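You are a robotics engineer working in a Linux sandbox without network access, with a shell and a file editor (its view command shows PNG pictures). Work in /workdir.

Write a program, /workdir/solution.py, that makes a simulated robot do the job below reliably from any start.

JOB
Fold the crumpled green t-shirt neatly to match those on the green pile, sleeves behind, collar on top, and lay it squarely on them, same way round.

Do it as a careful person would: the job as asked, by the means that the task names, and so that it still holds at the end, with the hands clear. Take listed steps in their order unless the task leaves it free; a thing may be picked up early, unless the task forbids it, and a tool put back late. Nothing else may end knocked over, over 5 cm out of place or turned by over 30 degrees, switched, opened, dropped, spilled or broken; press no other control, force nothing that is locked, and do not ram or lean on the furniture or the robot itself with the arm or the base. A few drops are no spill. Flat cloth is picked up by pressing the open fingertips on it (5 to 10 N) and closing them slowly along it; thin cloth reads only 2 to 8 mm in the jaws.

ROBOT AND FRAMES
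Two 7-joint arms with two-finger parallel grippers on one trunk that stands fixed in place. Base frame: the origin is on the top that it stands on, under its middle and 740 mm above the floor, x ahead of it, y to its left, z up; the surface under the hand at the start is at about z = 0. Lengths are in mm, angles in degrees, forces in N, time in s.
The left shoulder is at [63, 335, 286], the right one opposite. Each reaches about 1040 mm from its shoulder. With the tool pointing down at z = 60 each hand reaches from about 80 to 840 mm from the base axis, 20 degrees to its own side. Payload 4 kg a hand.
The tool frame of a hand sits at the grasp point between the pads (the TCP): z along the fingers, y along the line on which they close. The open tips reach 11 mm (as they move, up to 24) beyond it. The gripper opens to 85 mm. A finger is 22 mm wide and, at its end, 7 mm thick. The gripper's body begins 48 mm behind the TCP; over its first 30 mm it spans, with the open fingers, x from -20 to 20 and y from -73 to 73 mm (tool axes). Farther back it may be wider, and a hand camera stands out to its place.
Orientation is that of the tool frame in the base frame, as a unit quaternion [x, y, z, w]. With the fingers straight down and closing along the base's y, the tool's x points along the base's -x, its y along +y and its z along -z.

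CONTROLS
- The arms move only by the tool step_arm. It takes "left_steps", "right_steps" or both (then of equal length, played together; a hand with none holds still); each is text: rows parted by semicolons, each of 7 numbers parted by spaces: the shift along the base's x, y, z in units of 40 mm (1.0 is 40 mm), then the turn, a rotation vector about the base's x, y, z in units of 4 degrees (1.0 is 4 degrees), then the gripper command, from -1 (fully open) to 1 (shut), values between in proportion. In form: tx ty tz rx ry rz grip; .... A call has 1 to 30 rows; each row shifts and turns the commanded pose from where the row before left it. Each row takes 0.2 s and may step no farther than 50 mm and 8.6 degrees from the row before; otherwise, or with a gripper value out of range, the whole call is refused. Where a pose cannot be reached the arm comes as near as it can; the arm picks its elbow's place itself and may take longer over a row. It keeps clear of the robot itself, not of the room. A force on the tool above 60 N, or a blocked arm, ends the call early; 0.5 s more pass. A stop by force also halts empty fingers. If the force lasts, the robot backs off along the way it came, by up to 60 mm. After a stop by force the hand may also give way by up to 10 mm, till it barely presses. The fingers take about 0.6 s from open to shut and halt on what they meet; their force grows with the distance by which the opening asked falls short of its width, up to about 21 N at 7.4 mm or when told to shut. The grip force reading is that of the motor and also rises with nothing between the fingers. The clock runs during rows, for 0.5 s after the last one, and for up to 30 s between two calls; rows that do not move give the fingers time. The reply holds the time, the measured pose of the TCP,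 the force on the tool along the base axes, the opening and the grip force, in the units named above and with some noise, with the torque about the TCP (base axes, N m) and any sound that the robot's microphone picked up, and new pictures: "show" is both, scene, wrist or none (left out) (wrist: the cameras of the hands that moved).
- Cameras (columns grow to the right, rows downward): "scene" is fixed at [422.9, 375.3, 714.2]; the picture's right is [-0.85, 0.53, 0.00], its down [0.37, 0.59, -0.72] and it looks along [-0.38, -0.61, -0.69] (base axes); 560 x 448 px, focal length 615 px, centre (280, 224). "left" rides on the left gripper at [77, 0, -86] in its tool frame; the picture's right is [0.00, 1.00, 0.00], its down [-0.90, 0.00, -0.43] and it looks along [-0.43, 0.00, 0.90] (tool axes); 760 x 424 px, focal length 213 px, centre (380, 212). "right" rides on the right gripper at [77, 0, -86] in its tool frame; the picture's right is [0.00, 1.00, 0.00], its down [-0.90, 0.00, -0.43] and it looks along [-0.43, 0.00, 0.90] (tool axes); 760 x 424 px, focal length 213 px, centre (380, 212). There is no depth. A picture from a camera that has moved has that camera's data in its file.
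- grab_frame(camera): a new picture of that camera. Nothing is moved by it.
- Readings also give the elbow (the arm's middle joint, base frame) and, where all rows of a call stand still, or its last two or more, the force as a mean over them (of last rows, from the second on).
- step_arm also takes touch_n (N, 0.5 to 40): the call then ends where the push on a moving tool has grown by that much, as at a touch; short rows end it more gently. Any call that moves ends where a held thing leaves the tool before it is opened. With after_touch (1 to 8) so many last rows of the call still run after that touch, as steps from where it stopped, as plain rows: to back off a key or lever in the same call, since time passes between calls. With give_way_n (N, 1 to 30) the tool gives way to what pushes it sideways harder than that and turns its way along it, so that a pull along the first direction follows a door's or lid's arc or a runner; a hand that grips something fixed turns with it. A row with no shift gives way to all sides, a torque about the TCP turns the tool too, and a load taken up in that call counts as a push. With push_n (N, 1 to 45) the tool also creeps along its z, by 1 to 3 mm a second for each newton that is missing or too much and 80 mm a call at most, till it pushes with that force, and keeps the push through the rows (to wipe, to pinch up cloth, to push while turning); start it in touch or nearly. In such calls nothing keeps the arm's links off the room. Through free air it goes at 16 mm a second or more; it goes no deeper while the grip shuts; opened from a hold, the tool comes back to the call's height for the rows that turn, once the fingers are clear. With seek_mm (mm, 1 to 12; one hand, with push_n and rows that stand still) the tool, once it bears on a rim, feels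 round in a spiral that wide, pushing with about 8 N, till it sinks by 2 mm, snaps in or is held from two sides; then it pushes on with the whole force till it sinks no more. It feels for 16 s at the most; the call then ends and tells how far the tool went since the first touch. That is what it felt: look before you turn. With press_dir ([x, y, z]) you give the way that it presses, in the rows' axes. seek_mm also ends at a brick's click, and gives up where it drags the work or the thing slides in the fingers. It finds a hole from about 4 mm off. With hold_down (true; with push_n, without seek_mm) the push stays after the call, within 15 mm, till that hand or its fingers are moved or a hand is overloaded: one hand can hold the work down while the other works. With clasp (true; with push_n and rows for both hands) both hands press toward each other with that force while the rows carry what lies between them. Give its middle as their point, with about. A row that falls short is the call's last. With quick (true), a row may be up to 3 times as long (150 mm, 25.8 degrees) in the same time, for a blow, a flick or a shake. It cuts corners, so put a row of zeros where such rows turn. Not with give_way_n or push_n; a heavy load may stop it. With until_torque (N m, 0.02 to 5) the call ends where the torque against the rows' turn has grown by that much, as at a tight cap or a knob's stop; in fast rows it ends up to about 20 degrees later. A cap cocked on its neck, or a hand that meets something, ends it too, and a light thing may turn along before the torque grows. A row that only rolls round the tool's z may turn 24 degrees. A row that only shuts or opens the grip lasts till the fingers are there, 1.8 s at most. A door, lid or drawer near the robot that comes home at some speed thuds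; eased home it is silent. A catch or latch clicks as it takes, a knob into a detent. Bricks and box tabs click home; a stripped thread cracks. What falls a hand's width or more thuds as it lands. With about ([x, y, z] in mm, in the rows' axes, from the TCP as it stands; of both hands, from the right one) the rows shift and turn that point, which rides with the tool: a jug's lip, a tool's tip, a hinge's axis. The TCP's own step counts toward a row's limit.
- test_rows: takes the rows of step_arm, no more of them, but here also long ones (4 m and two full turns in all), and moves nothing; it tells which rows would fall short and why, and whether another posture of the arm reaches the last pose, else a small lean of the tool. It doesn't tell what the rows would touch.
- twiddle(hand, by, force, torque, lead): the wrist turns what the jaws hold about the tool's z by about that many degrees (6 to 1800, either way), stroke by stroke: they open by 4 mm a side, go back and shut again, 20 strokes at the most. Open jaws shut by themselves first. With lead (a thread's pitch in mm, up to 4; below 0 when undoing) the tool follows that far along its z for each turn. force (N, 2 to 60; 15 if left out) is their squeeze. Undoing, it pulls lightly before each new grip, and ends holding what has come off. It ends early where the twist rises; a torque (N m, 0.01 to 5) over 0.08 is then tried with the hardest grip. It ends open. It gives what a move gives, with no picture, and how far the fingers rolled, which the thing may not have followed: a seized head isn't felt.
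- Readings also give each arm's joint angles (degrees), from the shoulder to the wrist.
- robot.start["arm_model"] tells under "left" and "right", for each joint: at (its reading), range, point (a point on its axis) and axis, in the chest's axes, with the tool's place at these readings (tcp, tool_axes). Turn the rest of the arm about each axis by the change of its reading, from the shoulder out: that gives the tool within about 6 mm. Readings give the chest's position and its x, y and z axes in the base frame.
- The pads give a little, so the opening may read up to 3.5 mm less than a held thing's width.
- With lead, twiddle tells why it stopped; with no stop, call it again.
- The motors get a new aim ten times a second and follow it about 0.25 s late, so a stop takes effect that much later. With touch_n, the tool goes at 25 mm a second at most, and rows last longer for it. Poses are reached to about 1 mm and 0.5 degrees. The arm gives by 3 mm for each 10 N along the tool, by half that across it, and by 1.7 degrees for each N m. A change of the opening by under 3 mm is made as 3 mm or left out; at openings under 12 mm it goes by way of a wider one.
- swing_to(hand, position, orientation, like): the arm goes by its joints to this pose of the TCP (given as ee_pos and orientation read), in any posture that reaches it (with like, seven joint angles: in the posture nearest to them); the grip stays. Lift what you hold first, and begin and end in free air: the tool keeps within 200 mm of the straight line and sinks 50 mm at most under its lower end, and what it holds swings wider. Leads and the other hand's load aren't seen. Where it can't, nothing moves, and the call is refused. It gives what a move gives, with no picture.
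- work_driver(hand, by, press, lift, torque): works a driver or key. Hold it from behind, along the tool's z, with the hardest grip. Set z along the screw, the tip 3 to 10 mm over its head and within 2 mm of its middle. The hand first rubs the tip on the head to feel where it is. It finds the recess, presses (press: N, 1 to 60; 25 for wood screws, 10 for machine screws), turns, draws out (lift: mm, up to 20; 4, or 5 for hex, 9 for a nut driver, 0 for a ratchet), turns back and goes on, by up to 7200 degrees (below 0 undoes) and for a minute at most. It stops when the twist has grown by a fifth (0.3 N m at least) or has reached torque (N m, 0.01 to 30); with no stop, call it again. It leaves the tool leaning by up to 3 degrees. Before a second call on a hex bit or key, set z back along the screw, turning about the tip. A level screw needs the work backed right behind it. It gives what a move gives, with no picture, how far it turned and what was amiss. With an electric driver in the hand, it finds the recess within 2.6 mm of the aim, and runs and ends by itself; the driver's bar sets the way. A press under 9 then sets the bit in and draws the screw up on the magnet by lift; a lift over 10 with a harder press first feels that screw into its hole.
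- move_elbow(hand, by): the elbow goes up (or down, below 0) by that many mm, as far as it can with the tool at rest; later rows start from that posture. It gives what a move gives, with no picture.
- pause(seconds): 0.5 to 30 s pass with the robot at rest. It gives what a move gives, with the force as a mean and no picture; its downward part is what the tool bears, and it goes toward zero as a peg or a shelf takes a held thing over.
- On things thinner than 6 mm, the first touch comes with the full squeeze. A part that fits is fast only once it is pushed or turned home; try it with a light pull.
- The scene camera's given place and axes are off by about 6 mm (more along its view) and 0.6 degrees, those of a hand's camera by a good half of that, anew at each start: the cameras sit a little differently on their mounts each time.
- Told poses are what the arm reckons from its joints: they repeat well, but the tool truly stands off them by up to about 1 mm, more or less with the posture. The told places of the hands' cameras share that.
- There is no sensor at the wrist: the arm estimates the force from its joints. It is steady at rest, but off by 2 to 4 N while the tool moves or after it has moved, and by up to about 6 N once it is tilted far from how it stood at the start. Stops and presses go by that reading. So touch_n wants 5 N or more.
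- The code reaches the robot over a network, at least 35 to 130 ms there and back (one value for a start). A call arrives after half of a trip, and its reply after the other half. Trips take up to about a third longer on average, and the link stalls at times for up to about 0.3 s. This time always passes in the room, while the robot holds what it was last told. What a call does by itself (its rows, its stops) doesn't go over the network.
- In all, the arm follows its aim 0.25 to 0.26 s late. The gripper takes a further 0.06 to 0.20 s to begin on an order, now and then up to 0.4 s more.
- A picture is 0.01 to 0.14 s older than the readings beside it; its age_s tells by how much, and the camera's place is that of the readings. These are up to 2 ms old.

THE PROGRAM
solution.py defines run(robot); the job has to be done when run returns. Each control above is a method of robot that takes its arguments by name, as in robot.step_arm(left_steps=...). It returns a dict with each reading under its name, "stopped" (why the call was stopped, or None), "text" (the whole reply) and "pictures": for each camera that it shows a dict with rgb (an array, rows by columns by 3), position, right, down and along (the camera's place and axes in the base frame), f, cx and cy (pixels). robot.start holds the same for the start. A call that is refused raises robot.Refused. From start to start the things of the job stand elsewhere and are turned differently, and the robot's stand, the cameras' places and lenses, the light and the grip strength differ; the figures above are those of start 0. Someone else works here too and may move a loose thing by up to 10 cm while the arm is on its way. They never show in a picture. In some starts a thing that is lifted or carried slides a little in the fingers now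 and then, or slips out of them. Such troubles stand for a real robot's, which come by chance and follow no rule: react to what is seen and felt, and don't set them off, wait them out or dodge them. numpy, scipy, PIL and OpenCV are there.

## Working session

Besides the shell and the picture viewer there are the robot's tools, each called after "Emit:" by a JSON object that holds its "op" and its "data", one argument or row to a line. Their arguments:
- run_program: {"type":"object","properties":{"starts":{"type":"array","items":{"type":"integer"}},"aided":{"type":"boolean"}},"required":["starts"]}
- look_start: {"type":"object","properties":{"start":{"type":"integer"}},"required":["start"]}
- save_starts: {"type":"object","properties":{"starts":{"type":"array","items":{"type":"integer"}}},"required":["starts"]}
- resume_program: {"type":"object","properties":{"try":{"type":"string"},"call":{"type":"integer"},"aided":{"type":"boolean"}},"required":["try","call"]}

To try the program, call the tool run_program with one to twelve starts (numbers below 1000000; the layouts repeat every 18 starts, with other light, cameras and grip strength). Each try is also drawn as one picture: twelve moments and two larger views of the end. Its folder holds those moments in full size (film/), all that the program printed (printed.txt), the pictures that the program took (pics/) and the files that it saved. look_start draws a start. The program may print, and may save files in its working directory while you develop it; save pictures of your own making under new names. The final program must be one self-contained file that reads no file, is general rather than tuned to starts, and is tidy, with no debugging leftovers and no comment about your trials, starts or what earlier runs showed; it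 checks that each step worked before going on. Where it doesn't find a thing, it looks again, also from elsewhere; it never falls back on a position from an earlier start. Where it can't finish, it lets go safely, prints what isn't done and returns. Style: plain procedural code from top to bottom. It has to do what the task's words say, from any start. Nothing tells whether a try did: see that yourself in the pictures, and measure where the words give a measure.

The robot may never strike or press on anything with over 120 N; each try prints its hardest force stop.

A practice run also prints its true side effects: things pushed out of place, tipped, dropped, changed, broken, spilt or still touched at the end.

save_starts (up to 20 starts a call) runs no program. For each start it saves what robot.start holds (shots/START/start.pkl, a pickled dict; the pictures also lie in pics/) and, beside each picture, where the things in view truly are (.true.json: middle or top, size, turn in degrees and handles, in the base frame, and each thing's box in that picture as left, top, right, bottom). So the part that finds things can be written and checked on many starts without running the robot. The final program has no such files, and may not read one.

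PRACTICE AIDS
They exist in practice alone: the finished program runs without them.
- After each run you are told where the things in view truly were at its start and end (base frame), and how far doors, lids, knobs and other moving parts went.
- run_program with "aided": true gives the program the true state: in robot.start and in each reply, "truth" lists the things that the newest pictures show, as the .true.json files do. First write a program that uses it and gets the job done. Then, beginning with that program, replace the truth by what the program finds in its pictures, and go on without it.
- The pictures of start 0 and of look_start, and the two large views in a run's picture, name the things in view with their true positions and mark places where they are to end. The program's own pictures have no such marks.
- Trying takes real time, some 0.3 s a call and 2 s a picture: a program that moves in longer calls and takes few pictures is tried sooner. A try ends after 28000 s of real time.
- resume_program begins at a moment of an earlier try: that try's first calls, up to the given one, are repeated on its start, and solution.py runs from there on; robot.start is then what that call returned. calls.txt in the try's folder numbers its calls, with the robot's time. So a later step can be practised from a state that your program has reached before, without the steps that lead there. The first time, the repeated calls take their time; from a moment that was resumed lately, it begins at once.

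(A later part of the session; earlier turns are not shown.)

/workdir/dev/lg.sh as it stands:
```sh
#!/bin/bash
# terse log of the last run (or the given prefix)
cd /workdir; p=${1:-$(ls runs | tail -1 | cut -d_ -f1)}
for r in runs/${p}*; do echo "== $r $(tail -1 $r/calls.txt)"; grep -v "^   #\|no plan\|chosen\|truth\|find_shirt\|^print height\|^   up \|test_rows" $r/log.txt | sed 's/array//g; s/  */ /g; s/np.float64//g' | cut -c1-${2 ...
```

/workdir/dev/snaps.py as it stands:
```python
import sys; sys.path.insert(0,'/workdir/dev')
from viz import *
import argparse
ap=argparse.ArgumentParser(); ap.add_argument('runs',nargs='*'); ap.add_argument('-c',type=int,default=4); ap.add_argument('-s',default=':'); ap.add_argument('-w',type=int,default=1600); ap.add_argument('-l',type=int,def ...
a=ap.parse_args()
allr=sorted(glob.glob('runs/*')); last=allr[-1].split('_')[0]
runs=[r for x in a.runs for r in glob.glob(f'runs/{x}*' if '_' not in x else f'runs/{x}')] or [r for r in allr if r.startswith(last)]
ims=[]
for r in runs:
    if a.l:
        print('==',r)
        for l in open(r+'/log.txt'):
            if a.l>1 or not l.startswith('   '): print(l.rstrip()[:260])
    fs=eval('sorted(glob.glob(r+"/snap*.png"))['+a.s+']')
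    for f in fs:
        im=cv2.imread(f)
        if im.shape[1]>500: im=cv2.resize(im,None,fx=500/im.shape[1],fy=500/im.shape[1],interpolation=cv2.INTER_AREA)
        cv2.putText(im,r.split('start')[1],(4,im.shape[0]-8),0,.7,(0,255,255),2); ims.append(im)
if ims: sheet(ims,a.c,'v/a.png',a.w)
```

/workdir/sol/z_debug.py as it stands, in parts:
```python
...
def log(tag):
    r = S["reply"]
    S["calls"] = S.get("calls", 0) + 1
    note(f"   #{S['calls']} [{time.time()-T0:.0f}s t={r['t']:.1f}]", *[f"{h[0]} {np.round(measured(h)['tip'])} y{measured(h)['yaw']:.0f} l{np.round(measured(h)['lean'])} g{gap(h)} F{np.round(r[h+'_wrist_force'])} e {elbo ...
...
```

View /workdir/v/a.png

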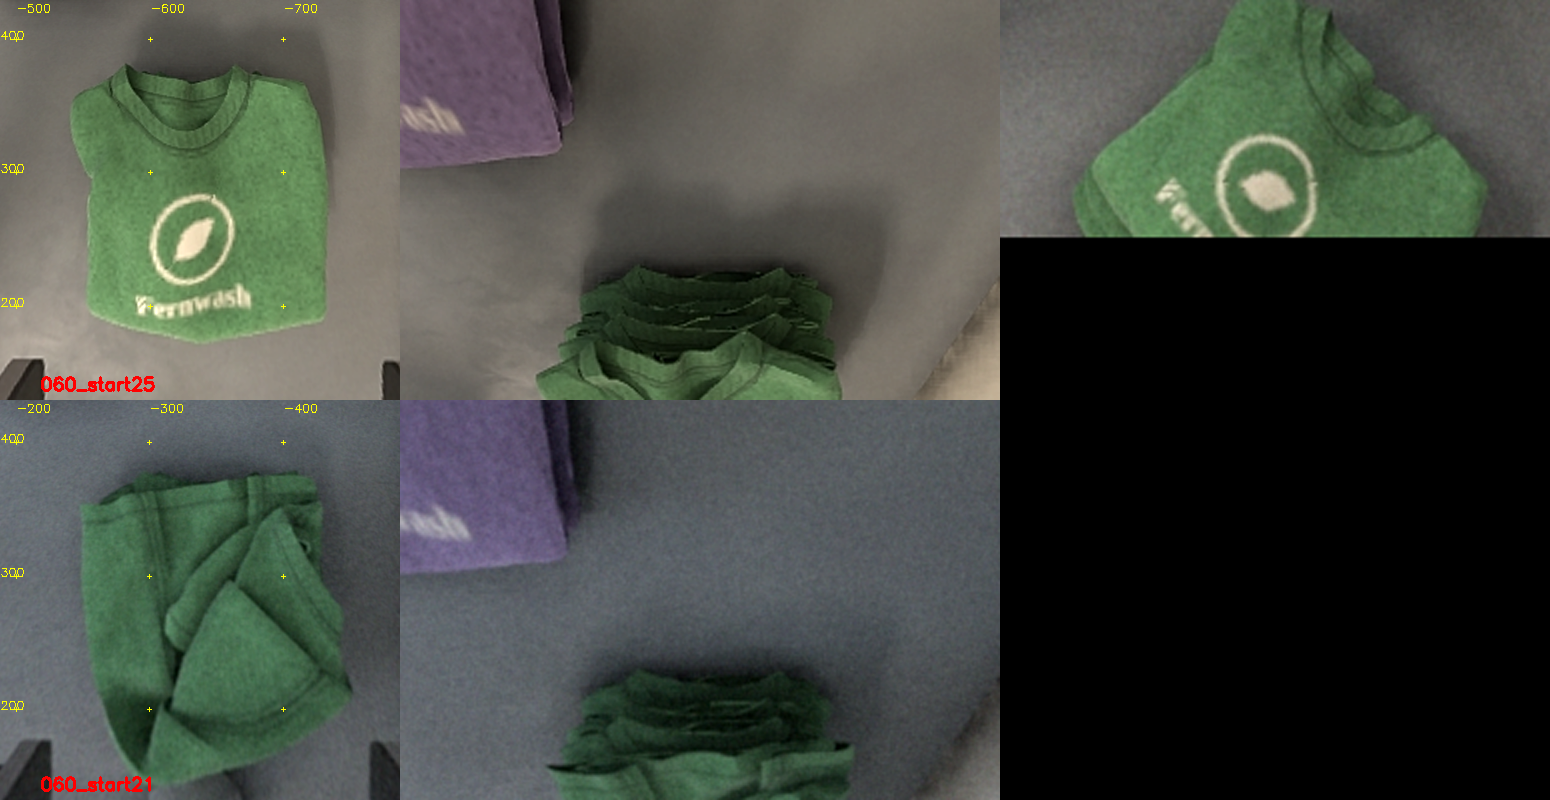

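```bash
cd /workdir; python3 dev/snaps.py 060_start23 -c 8 -w 2000; dev/lg.sh 060_start23 170 | grep -v "^drag_out" | head -120
```

```text
== runs/060_start23 601 1654.5 s step_arm
pile 62 (([ 332., -380., -180.]), ([194., 178.]))
spot [260. 36. 0.] 11
SPREAD [] None skirt 0.46 [ -2.8 -85. 20.4] yoke 0.38 [386.4 -2.1 204.5] area 24732 []
SPREAD ['drag'] None skirt 0.66 [691.8 -9.1 184.6] yoke 0.53 [475.3 3.7 179.6] area 44244 [2.8]
SPREAD ['drag'] None skirt 0.69 [96.4 32.5 20.4] yoke 0.49 [467.3 102.9 174.7] area 47272 [2.0]
lay_out [([308. , 246.7]), ([ 308. , -174.7])] span 344 421 [2.0, 2.4]
SPREAD ['open'] None skirt 0.68 [657.2 14.8 178.1] yoke 0.74 [433.1 -65.4 147.3] area 59944 [2.0, 2.4]
lay_out [([308. , 230.9]), ([ 308. , -158.9])] span 400 390 [2.8, 2.4]
SPREAD ['open'] [181.3 27.8 -0.2] skirt 0.71 [143.5 54.9 -1.9] yoke 0.49 [505.5 -70.9 149.3] area 77608 [2.8, 2.4]
lay_out [([308. , 243.5]), ([ 308. , -171.5])] span 432 415 [2.8, 2.8]
SPREAD ['sleeves'] [180.8 46.7 0.8] skirt 0.71 [133.7 59.6 1.8] yoke 0.49 [500. -25.3 151.9] area 77340 [2.8, 2.4]
lay_out [([308. , 243.5]), ([ 308. , -171.5])] span 432 415 [2.0, 2.4]
SPREAD ['sleeves'] None skirt 0.71 [128.1 40.8 0.4] yoke 0.5 [495.4 -30.6 152.1] area 75256 [1.6, 2.4]
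lay_out [([308., 248.]), ([ 308., -176.])] span 407 424 [2.4, 2.4]
SPREAD ['open'] None skirt 0.64 [657.4 40.4 181. ] yoke 0.72 [428.9 -66.4 137.5] area 61856 [2.4, 2.4]
lay_out [([308. , 241.4]), ([ 308. , -169.4])] span 409 411 [2.4, 2.4]
SPREAD ['open'] None skirt 0.71 [148.4 42.8 357.9] yoke 0.47 [511.9 -42.2 149.3] area 75944 [2.4, 2.4]
lay_out [([308. , 244.2]), ([ 308. , -172.2])] span 415 416 [2.0, 2.4]
SPREAD ['open'] None skirt 0.59 [664. 60.8 182.1] yoke 0.68 [409.3 -68.6 132.9] area 55152 [2.0, 2.4]
SPREAD ['drag'] None skirt 0.68 [686.5 84.5 188.5] yoke 0.68 [451.2 -4.4 184.7] area 46008 [2.0]
SPREAD ['drag'] None skirt 0.58 [84.7 33.8 31. ] yoke 0.69 [335.6 102.6 29.7] area 45888 [2.8]
lay_out [([308., 247.]), ([ 308., -175.])] span 450 422 [2.4, 2.4]
SPREAD ['open'] None skirt 0.64 [658.8 18.8 180.5] yoke 0.81 [453.2 -74.6 146. ] area 65008 [2.4, 2.4]
lay_out [([308. , 231.7]), ([ 308. , -159.7])] span 408 391 [2.8, 2.8]
SPREAD ['open'] None skirt 0.73 [143.2 68.4 356.1] yoke 0.51 [503. -39.1 147.4] area 76624 [2.8, 2.8]
lay_out [([308. , 239.6]), ([ 308. , -167.6])] span 409 407 [2.8, 2.4]
SPREAD ['open'] None skirt 0.63 [654.8 41. 179.6] yoke 0.68 [416.8 156.4 225. ] area 60488 [2.8, 2.4]
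SPREAD ['drag'] [259.2 133.8 352.1] skirt 0.68 [ 85.7 -18.7 19.1] yoke 0.87 [259.2 133.8 352.1] area 60324 [2.8]
lay_out [([308. , 243.5]), ([ 308. , -171.5])] span 426 415 [2.8, 2.4]
TROUBLE the shirt could not be spread
SPREAD [] [206.5 36.6 -0.8] skirt 0.69 [160.9 15.4 4.2] yoke 0.88 [206.5 36.6 -0.8] area 94704 []
lay_out [([308. , 243.5]), ([ 308. , -171.5])] span 439 415 [2.4, 2.4]
SPREAD ['sleeves'] [169.1 25.6 2.1] skirt 0.73 [ 371.1 -216.4 84.1] yoke 0.71 [217.2 46.9 -4.6] area 94472 [2.4, 2.4]
lay_out [([308. , 243.5]), ([ 308. , -171.5])] span 437 415 [2.8, 2.4]
SPREAD ['sleeves'] [156.4 63.2 350.8] skirt 0.78 [ 357.1 -212.9 82.8] yoke 0.68 [212.8 35.2 2.3] area 91412 [2.8, 2.4]
lay_out [([308. , 243.5]), ([ 308. , -171.5])] span 432 415 [2.8, 2.0]
SPREAD ['sleeves'] [213.7 30.4 2. ] skirt 0.71 [385. 277.1 273.8] yoke 0.87 [213.7 30.4 2. ] area 94272 [2.8, 2.0]
lay_out [([308. , 251.9]), ([ 308. , -179.9])] span 438 432 [2.8, 2.4]
SPREAD ['open'] None skirt 0.63 [659.2 51.7 180.6] yoke 0.71 [431.8 146.8 218.4] area 61388 [2.8, 2.4]
lay_out [([308. , 229.1]), ([ 308. , -157.1])] span 382 386 [2.4, 2.8]
SPREAD ['open'] [147. 28.3 1.1] skirt 0.73 [145.8 8.5 1.7] yoke 0.5 [291.3 -7.1 34.5] area 80332 [2.4, 2.8]
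lay_out [([308. , 248.8]), ([ 308. , -176.8])] span 450 426 [2.0, 2.4]
SPREAD ['open'] None skirt 0.63 [653.9 38.4 179.5] yoke 0.71 [414.9 147.8 220.6] area 58348 [2.0, 2.4]
SPREAD ['drag'] None skirt 0.54 [32.3 7.4 6.5] yoke 0.57 [287.6 108.3 3.4] area 31964 [2.4]
SPREAD ['drag'] None skirt 0.59 [667.8 80.7 192.4] yoke 0.54 [273. 14.9 -3.2] area 46832 [3.2]
lay_out [([308. , 233.4]), ([ 308. , -161.4])] span 434 395 [3.2, 3.6]
SPREAD ['open'] None skirt 0.66 [661.7 41.1 180.9] yoke 0.68 [424.3 137.5 216.1] area 58532 [3.2, 3.6]
lay_out [([188. , 166.1]), ([188. , -94.1])] span 282 260 [2.4, 3.2]
SPREAD ['open'] [145.5 144.7 336. ] skirt 0.69 [139.8 138.1 337.9] yoke 0.76 [152.2 141.9 333.8] area 103976 [2.0, 3.2]
lay_out [([308. , 221.9]), ([ 308. , -149.9])] span 382 372 [3.2, 2.4]
SPREAD ['sleeves'] [182.9 53.2 1.1] skirt 0.69 [183. 52.8 1.1] yoke 0.62 [222.5 72.8 355.1] area 97760 [3.2, 2.4]
lay_out [([308. , 235.6]), ([ 308. , -163.6])] span 409 399 [3.2, 2.4]
SPREAD ['sleeves'] [161.7 59.1 2. ] skirt 0.73 [161. 63.2 1.3] yoke 0.62 [207.9 78.7 355.3] area 96196 [3.2, 2.4]
lay_out [([308. , 243.3]), ([ 308. , -171.3])] span 425 415 [2.4, 1.6]
SPREAD ['sleeves'] [166.1 41.2 364.9] skirt 0.76 [164.8 41.6 4.6] yoke 0.6 [221.8 34.9 8.9] area 94188 [2.4, 1.6]
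lay_out [([308., 256.]), ([ 308., -184.])] span 426 440 [1.6, 2.0]
SPREAD ['open'] None skirt 0.61 [672. 34.7 181.6] yoke 0.72 [467.5 -72.1 139.9] area 68116 [1.6, 2.0]
lay_out [([308. , 242.8]), ([ 308. , -170.8])] span 413 414 [2.4, 2.0]
SPREAD ['open'] [184.4 37.7 -0.6] skirt 0.71 [653.6 46.4 178.6] yoke 0.51 [504.6 -62. 146.6] area 77776 [2.4, 2.0]
lay_out [([308. , 244.6]), ([ 308. , -172.6])] span 427 417 [2.4, 2.4]
TROUBLE the shirt could not be spread
SPREAD [] None skirt 0.69 [669.3 35.4 181.2] yoke 0.71 [449.3 -79. 134.4] area 63876 []
lay_out [([308. , 252.2]), ([ 308. , -180.2])] span 448 432 [3.2, 2.0]
SPREAD ['open'] None skirt 0.63 [675. 22.3 180.7] yoke 0.72 [462.1 -77.9 139.3] area 66500 [3.2, 2.0]
lay_out [([308. , 236.4]), ([ 308. , -164.4])] span 394 401 [2.4, 2.4]
SPREAD ['open'] [180.7 44.1 -0.7] skirt 0.73 [650.8 32.9 178.7] yoke 0.47 [499.1 137.9 216. ] area 78772 [2.4, 2.4]
lay_out [([308. , 243.5]), ([ 308. , -171.5])] span 440 415 [2.4, 2.8]
SPREAD ['sleeves'] [185.6 35.3 1. ] skirt 0.71 [140.3 61. -0.2] yoke 0.59 [499.6 -50.5 148.4] area 78212 [2.4, 2.8]
lay_out [([308. , 243.5]), ([ 308. , -171.5])] span 440 415 [2.4, 2.4]
SPREAD ['sleeves'] [175.2 41.6 0.5] skirt 0.71 [124.3 57.8 0.6] yoke 0.57 [488.2 -45.2 150.7] area 77836 [2.4, 2.4]
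lay_out [([308. , 243.5]), ([ 308. , -171.5])] span 437 415 [2.0, 2.8]
SPREAD ['sleeves'] None skirt 0.71 [112.4 60.7 1. ] yoke 0.54 [484.7 -30.9 153.8] area 74572 [1.6, 2.8]
lay_out [([308. , 248.4]), ([ 308. , -176.4])] span 416 425 [2.0, 2.8]
SPREAD ['open'] None skirt 0.66 [661.3 9.8 178.9] yoke 0.74 [434. -88.2 135.2] area 62268 [2.0, 2.8]
lay_out [([308., 242.]), ([ 308., -170.])] span 395 412 [2.4, 2.0]
SPREAD ['open'] [160.2 52. -1.1] skirt 0.71 [159.6 69.8 -0.9] yoke 0.5 [503.8 -54.1 142.8] area 78756 [2.4, 2.0]
lay_out [([308. , 245.6]), ([ 308. , -173.6])] span 441 419 [2.8, 2.4]
SPREAD ['open'] None skirt 0.66 [654.9 28.8 178.1] yoke 0.65 [410. -81.2 127.3] area 60744 [2.8, 2.4]
SPREAD ['drag'] None skirt 0.66 [ 30.5 111.6 348.1] yoke 0.62 [279.1 -26.5 2.7] area 42904 [2.0]
SPREAD ['drag'] None skirt 0.53 [707.7 120.1 167.4] yoke 0.59 [316.8 73.7 13.8] area 49788 [2.4]
lay_out [([308., 256.]), ([ 308., -184.])] span 447 440 [2.4, 2.0]
SPREAD ['open'] None skirt 0.63 [666.1 5.7 179. ] yoke 0.72 [449.3 -80.8 139.6] area 65384 [2.4, 2.0]
lay_out [([308. , 236.8]), ([ 308. , -164.8])] span 415 402 [2.4, 2.8]
SPREAD ['open'] [184.1 36.6 -0.7] skirt 0.71 [148. 62.1 -1.8] yoke 0.53 [496.7 -63.1 144.4] area 78584 [2.4, 2.8]
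lay_out [([308. , 243.5]), ([ 308. , -171.5])] span 439 415 [2.4, 2.8]
SPREAD ['sleeves'] [181. 29.9 3.4] skirt 0.71 [130.4 37.4 1.9] yoke 0.59 [495.1 -44.9 151.6] area 77724 [2.4, 2.8]
lay_out [([308. , 243.5]), ([ 308. , -171.5])] span 435 415 [2.4, 2.8]
SPREAD ['sleeves'] None skirt 0.71 [119.1 62.4 -0.1] yoke 0.59 [484.7 -43.8 151.2] area 77308 [2.4, 2.8]
lay_out [([308., 256.]), ([ 308., -184.])] span 421 440 [2.0, 2.8]
SPREAD ['open'] None skirt 0.63 [652.6 0.2 177. ] yoke 0.71 [420.8 -96.2 134.3] area 62424 [2.0, 2.8]
lay_out [([308. , 240.1]), ([ 308. , -168.1])] span 372 408 [2.4, 2.8]
TROUBLE the shirt could not be spread
```

View /workdir/v/a.png

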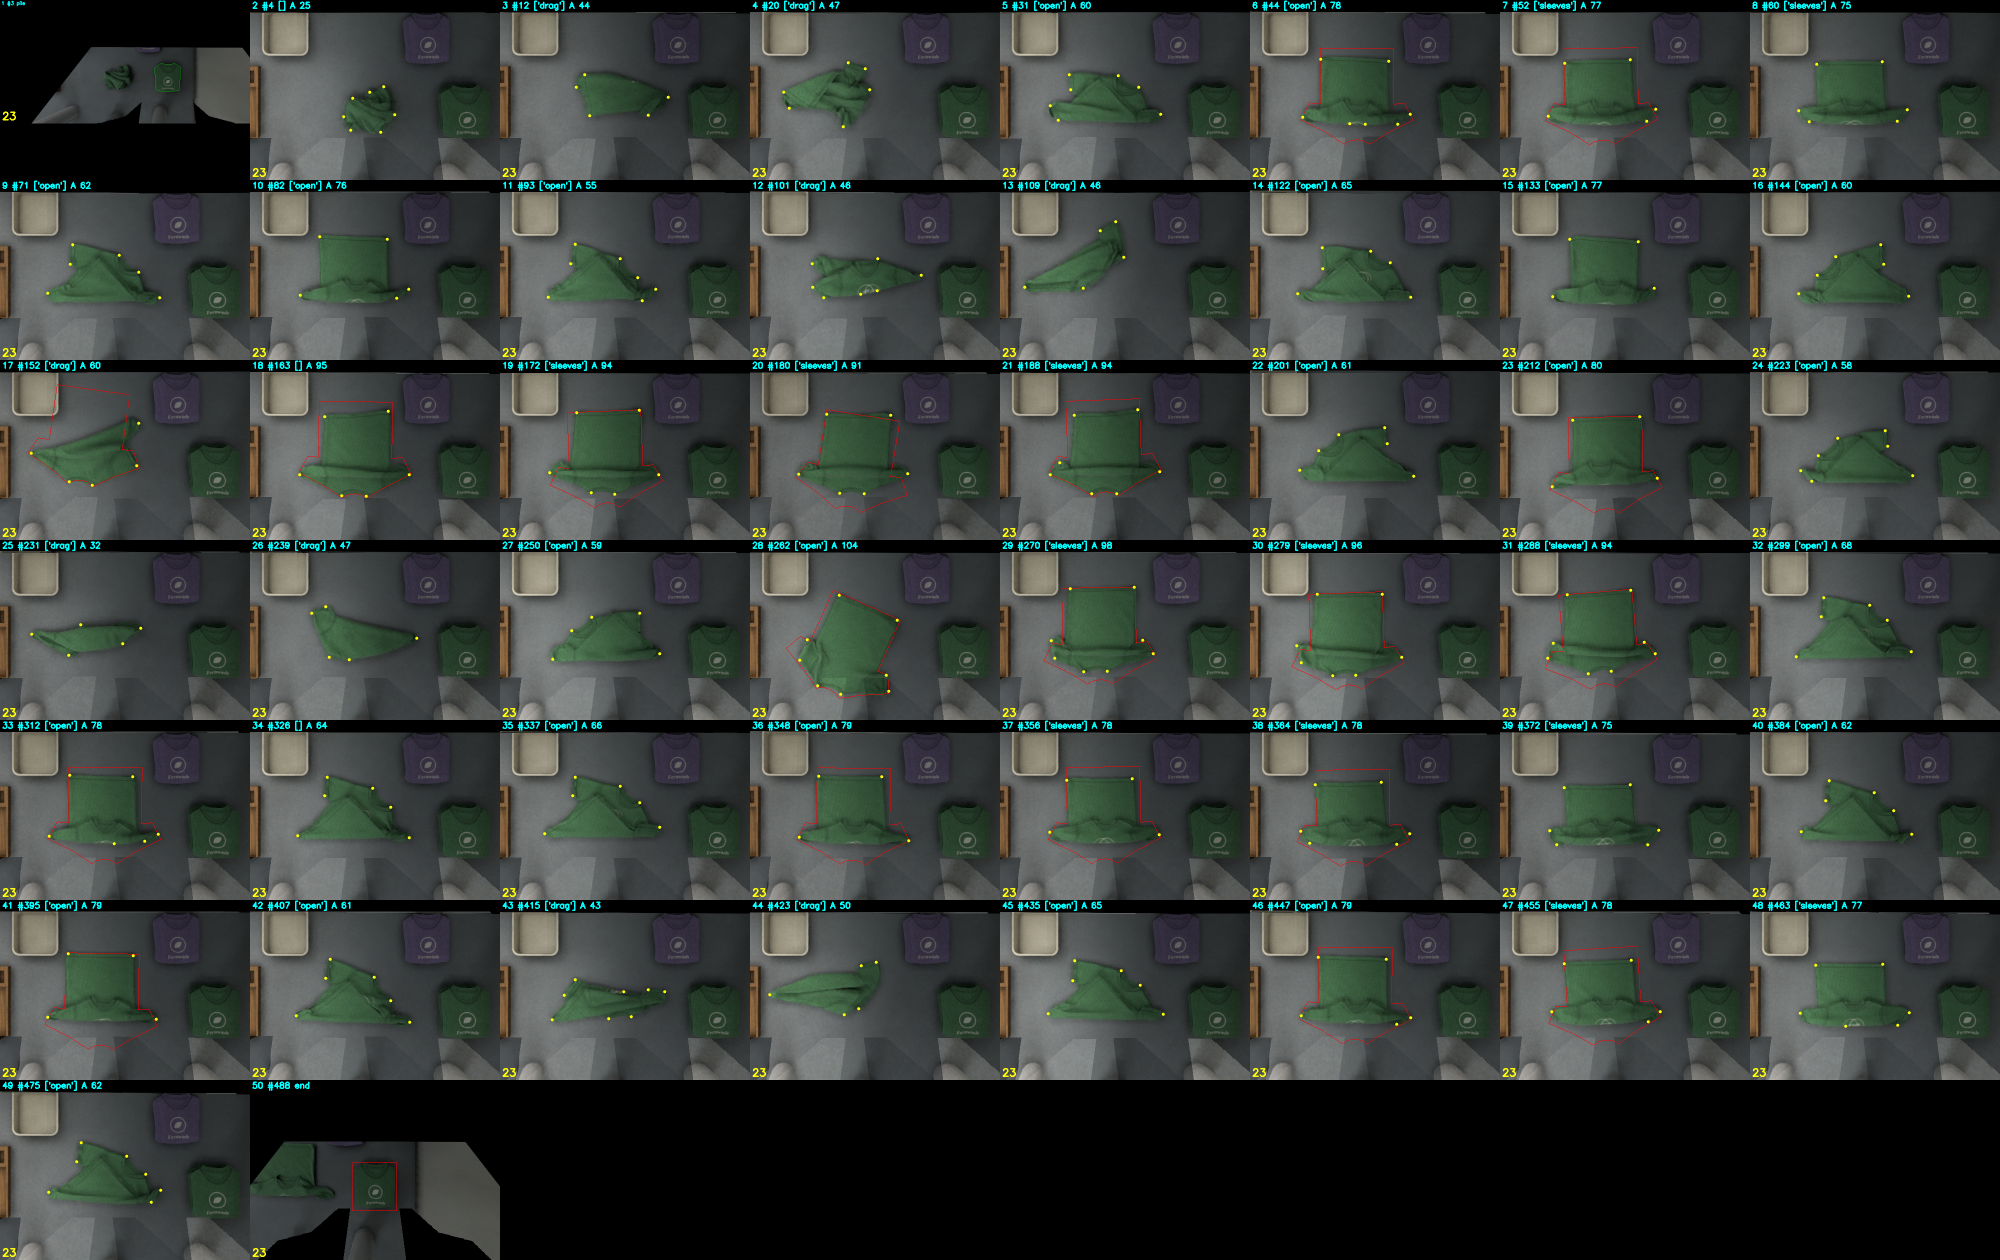

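```bash
cd /workdir; python3 - <<'EOF'
import re,glob,ast,numpy as np
for r in ['runs/060_start21','runs/060_start23','runs/060_start25','runs/054_start12','runs/046_start4']:
    print(r); out=[]
    for l in open(r+'/log.txt'):
        m=re.search(r'truth (\[\[.*\]\]) neck (\[.*?\]) open (\S+)',l)
        if m:
            c=np.array(ast.literal_eval(m[1])); n=np.array(ast.literal_eval(m[2]))
            if float(m[3])>0.6: out.append(f"{np.linalg.norm(c[0]-c[1]):.0f}/{np.linalg.norm(c[2]-c[3]):.0f}/{np.linalg.norm((c[0]+c[1])/2-n):.0f}/{m[3]}")
    print(' '.join(out))
EOF
python3 dev/snaps.py 060_start23 -s "5:7" -c 2 -w 2000; cp v/a.png v/c.png;  python3 - <<'EOF'
import cv2,numpy as np
ims=[cv2.resize(cv2.imread(f'/workdir/runs/060_start23/snap{k:02d}.png')[60:300,90:390],None,fx=2.2,fy=2.2,interpolation=cv2.INTER_CUBIC) for k in (6,18,23,28,29,33)]
cv2.imwrite('/workdir/v/a.png',np.clip(np.vstack([np.hstack(ims[:3]),np.hstack(ims[3:])])*1.6,0,255).astype(np.uint8))
EOF
```

```text
runs/060_start21
285/419/172/0.68 280/406/371/0.93 282/445/175/0.7 257/440/351/0.92 267/438/341/0.88 282/441/370/0.99 149/184/366/0.75
runs/060_start23
284/420/162/0.67 281/424/163/0.66 278/427/150/0.65 281/428/176/0.65 285/407/171/0.66 265/437/321/0.82 265/437/321/0.82 265/436/320/0.82 268/435/311/0.79 267/441/318/0.81 280/425/175/0.69 251/357/354/0.89 265/387/326/0.84 273/409/318/0.82 271/430/311/0.81 271/427/176/0.67 266/438/180/0.68 277/435/168/0.67 278/431/157/0.66 278/434/147/0.64 270/435/178/0.68 286/432/172/0.68 285/435/160/0.66 283/434/150/0.66 276/426/171/0.66
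runs/060_start25
286/442/269/0.78 209/440/284/0.7 267/433/156/0.68 282/440/371/0.97 277/437/321/0.82 282/448/374/0.98 153/183/370/0.72
runs/054_start12
281/403/173/0.65 285/407/367/0.93 282/438/201/0.73 290/441/363/0.97 171/186/363/0.73
runs/046_start4
279/429/170/0.67 278/439/148/0.67 278/434/150/0.68 279/432/151/0.67 284/425/174/0.67 202/117/373/0.69
```

View /workdir/v/a.png

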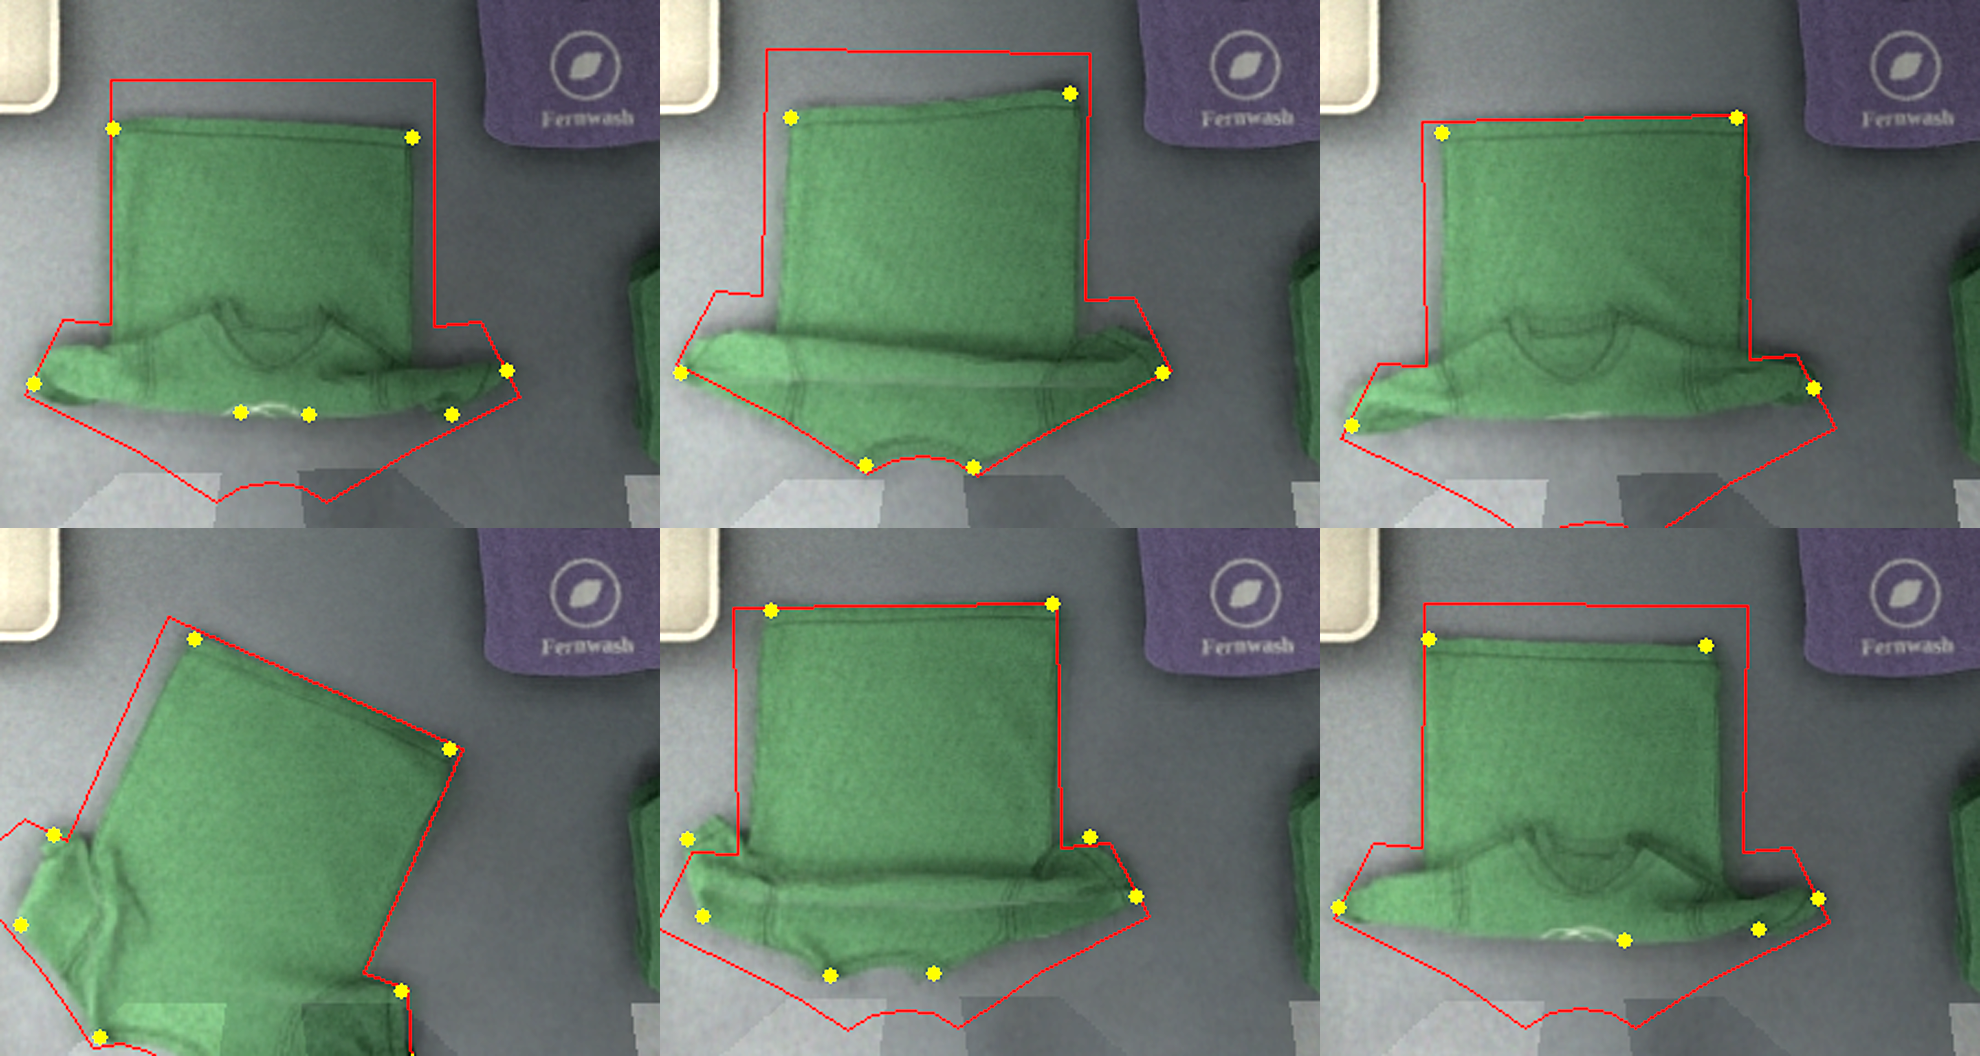

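```bash
cd /workdir; python3 dev/snaps.py 060_start21 -c 7 -w 2000; python3 - <<'EOF'
import cv2,numpy as np
a=cv2.imread('/workdir/v/a.png'); cv2.imwrite('/workdir/v/a.png',np.clip(a*1.4,0,255).astype(np.uint8))
EOF
grep -n "no plan\|chosen\|WALL\|DEV\|test_rows\|^SPREAD" runs/060_start21/log.txt | cut -c1-120 | tail -32
```

```text
131:SPREAD ['open'] None skirt 0.66 [605.9 145.1 178.4] yoke 0.46 [202.3 113.9 350.4] area 45784 [2.0, 2.4]
133:   chosen 2 -44 93 [(193, array([-0.5,  2.4])), (240, array([0., 0.]))]
144:SPREAD ['drag'] None skirt 0.63 [646.4 188.1 191.6] yoke 0.62 [420.  100.3 186. ] area 46224 [2.8]
146:   chosen 2 -40 72 [(70, array([ -6.5, -25.3])), (180, array([0., 0.]))]
166:SPREAD [] None skirt 0.66 [-19.6 112.4  22. ] yoke 0.65 [383.8 184.6 185.8] area 42088 []
168:   chosen 2 -44 93 [(171, array([0.4, 2.5])), (240, array([0., 0.]))]
179:SPREAD ['drag'] None skirt 0.58 [635.3 173.9 194.9] yoke 0.72 [417.1 136.2 190.9] area 52232 [2.4]
181:   chosen 2 -44 79 [(151, array([-7.3,  1.2])), (180, array([0., 0.]))]
192:SPREAD ['drag'] None skirt 0.61 [ 25.9 115.8   9.1] yoke 0.6 [255.5 185.7  10.6] area 49604 [2.4]
193:   chosen 17 -19 19 [(342, array([-0.8, -2.4])), (383, array([-1. ,  2.3]))]
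209:SPREAD ['open'] None skirt 0.61 [631.7 101.4 178.9] yoke 0.69 [429.1 198.1 216.2] area 68592 [2.4, 2.0]
210:   chosen 3 -7 17 [(31, array([-9.8, -8.9])), (231, array([-1.9,  1.6]))]
226:SPREAD ['open'] [146.5  90.9  -0.5] skirt 0.88 [107.3  59.3   4.1] yoke 0.51 [467.2 165.5 212.4] area 79096 [2.8, 2.
229:   chosen 4 -10 11 [(94, array([-2.5, -0.2])), (94, array([-2.5, -0.2]))]
240:SPREAD ['hem'] [225.8 106.  356.5] skirt 0.9 [224.4  85.8  -1.6] yoke 0.84 [228.6 113.4 355.9] area 108900 [2.4, 2.4
242:   no plan 0 0
244:   chosen 2 -44 74 [(-12, array([0.5, 2.4])), (180, array([0., 0.]))]
255:SPREAD ['drag'] None skirt 0.61 [638.3 103.7 163.6] yoke 0.72 [439.6 210.1 180. ] area 51992 [2.8]
256:   chosen 6 -4 25 [(199, array([ 0.8, -2.4])), (366, array([-0.3,  2.5]))]
271:SPREAD ['open'] [154.6  85.6   0.8] skirt 0.88 [122.4  92.8   1.3] yoke 0.5 [472.9  -9.4 145.4] area 82192 [2.0, 2.0
274:   chosen 4 -10 11 [(91, array([-2.5, -0. ])), (91, array([-2.5, -0. ]))]
285:SPREAD ['hem'] [257.   56.4  -0.8] skirt 0.9 [254.4  77.  356.2] yoke 0.72 [271.3  51.7  -4. ] area 107604 [2.4, 2.4
288:   chosen 12 -44 45 [(18, array([ 0.8, -2.4])), (347, array([0.6, 2.4]))]
300:SPREAD ['sleeves'] [139.1  92.9  -0.4] skirt 0.95 [139.1  92.9  -0.4] yoke 0.79 [166.4  83.1  -2.9] area 105524 [2.8
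303:   chosen 4 -10 11 [(90, array([-2.5, -0. ])), (90, array([-2.5, -0. ]))]
313:SPREAD ['hem'] [221.1  76.3  -1.8] skirt 0.98 [223.3  82.4  -0.4] yoke 1.0 [221.1  76.3  -1.8] area 115392 [2.4, 6.0
315:   chosen 18 -33 42 [(180, array([ 4. , -2.5])), (375, array([11.3,  0.3]))]
326:   chosen 48 -41 42 [(-2, array([0.1, 2.5])), (358, array([0.1, 2.5]))]
337:   chosen 16 -16 31 [(293, array([ 1.2, -9.3])), (88, array([-1.8, 20.1]))]
364:   chosen 209 -24 28 [(254, array([ 3.8, -1.1])), (89, array([ 4. , -0.1]))]
389:SPREAD [] None skirt 0.54 [ 178.2 -119.5  284.3] yoke 0.41 [ 115.  -508.5   74. ] area 16696 []
391:   chosen 2 -44 93 [(103, array([-2.4, -0.6])), (240, array([0., 0.]))]
```

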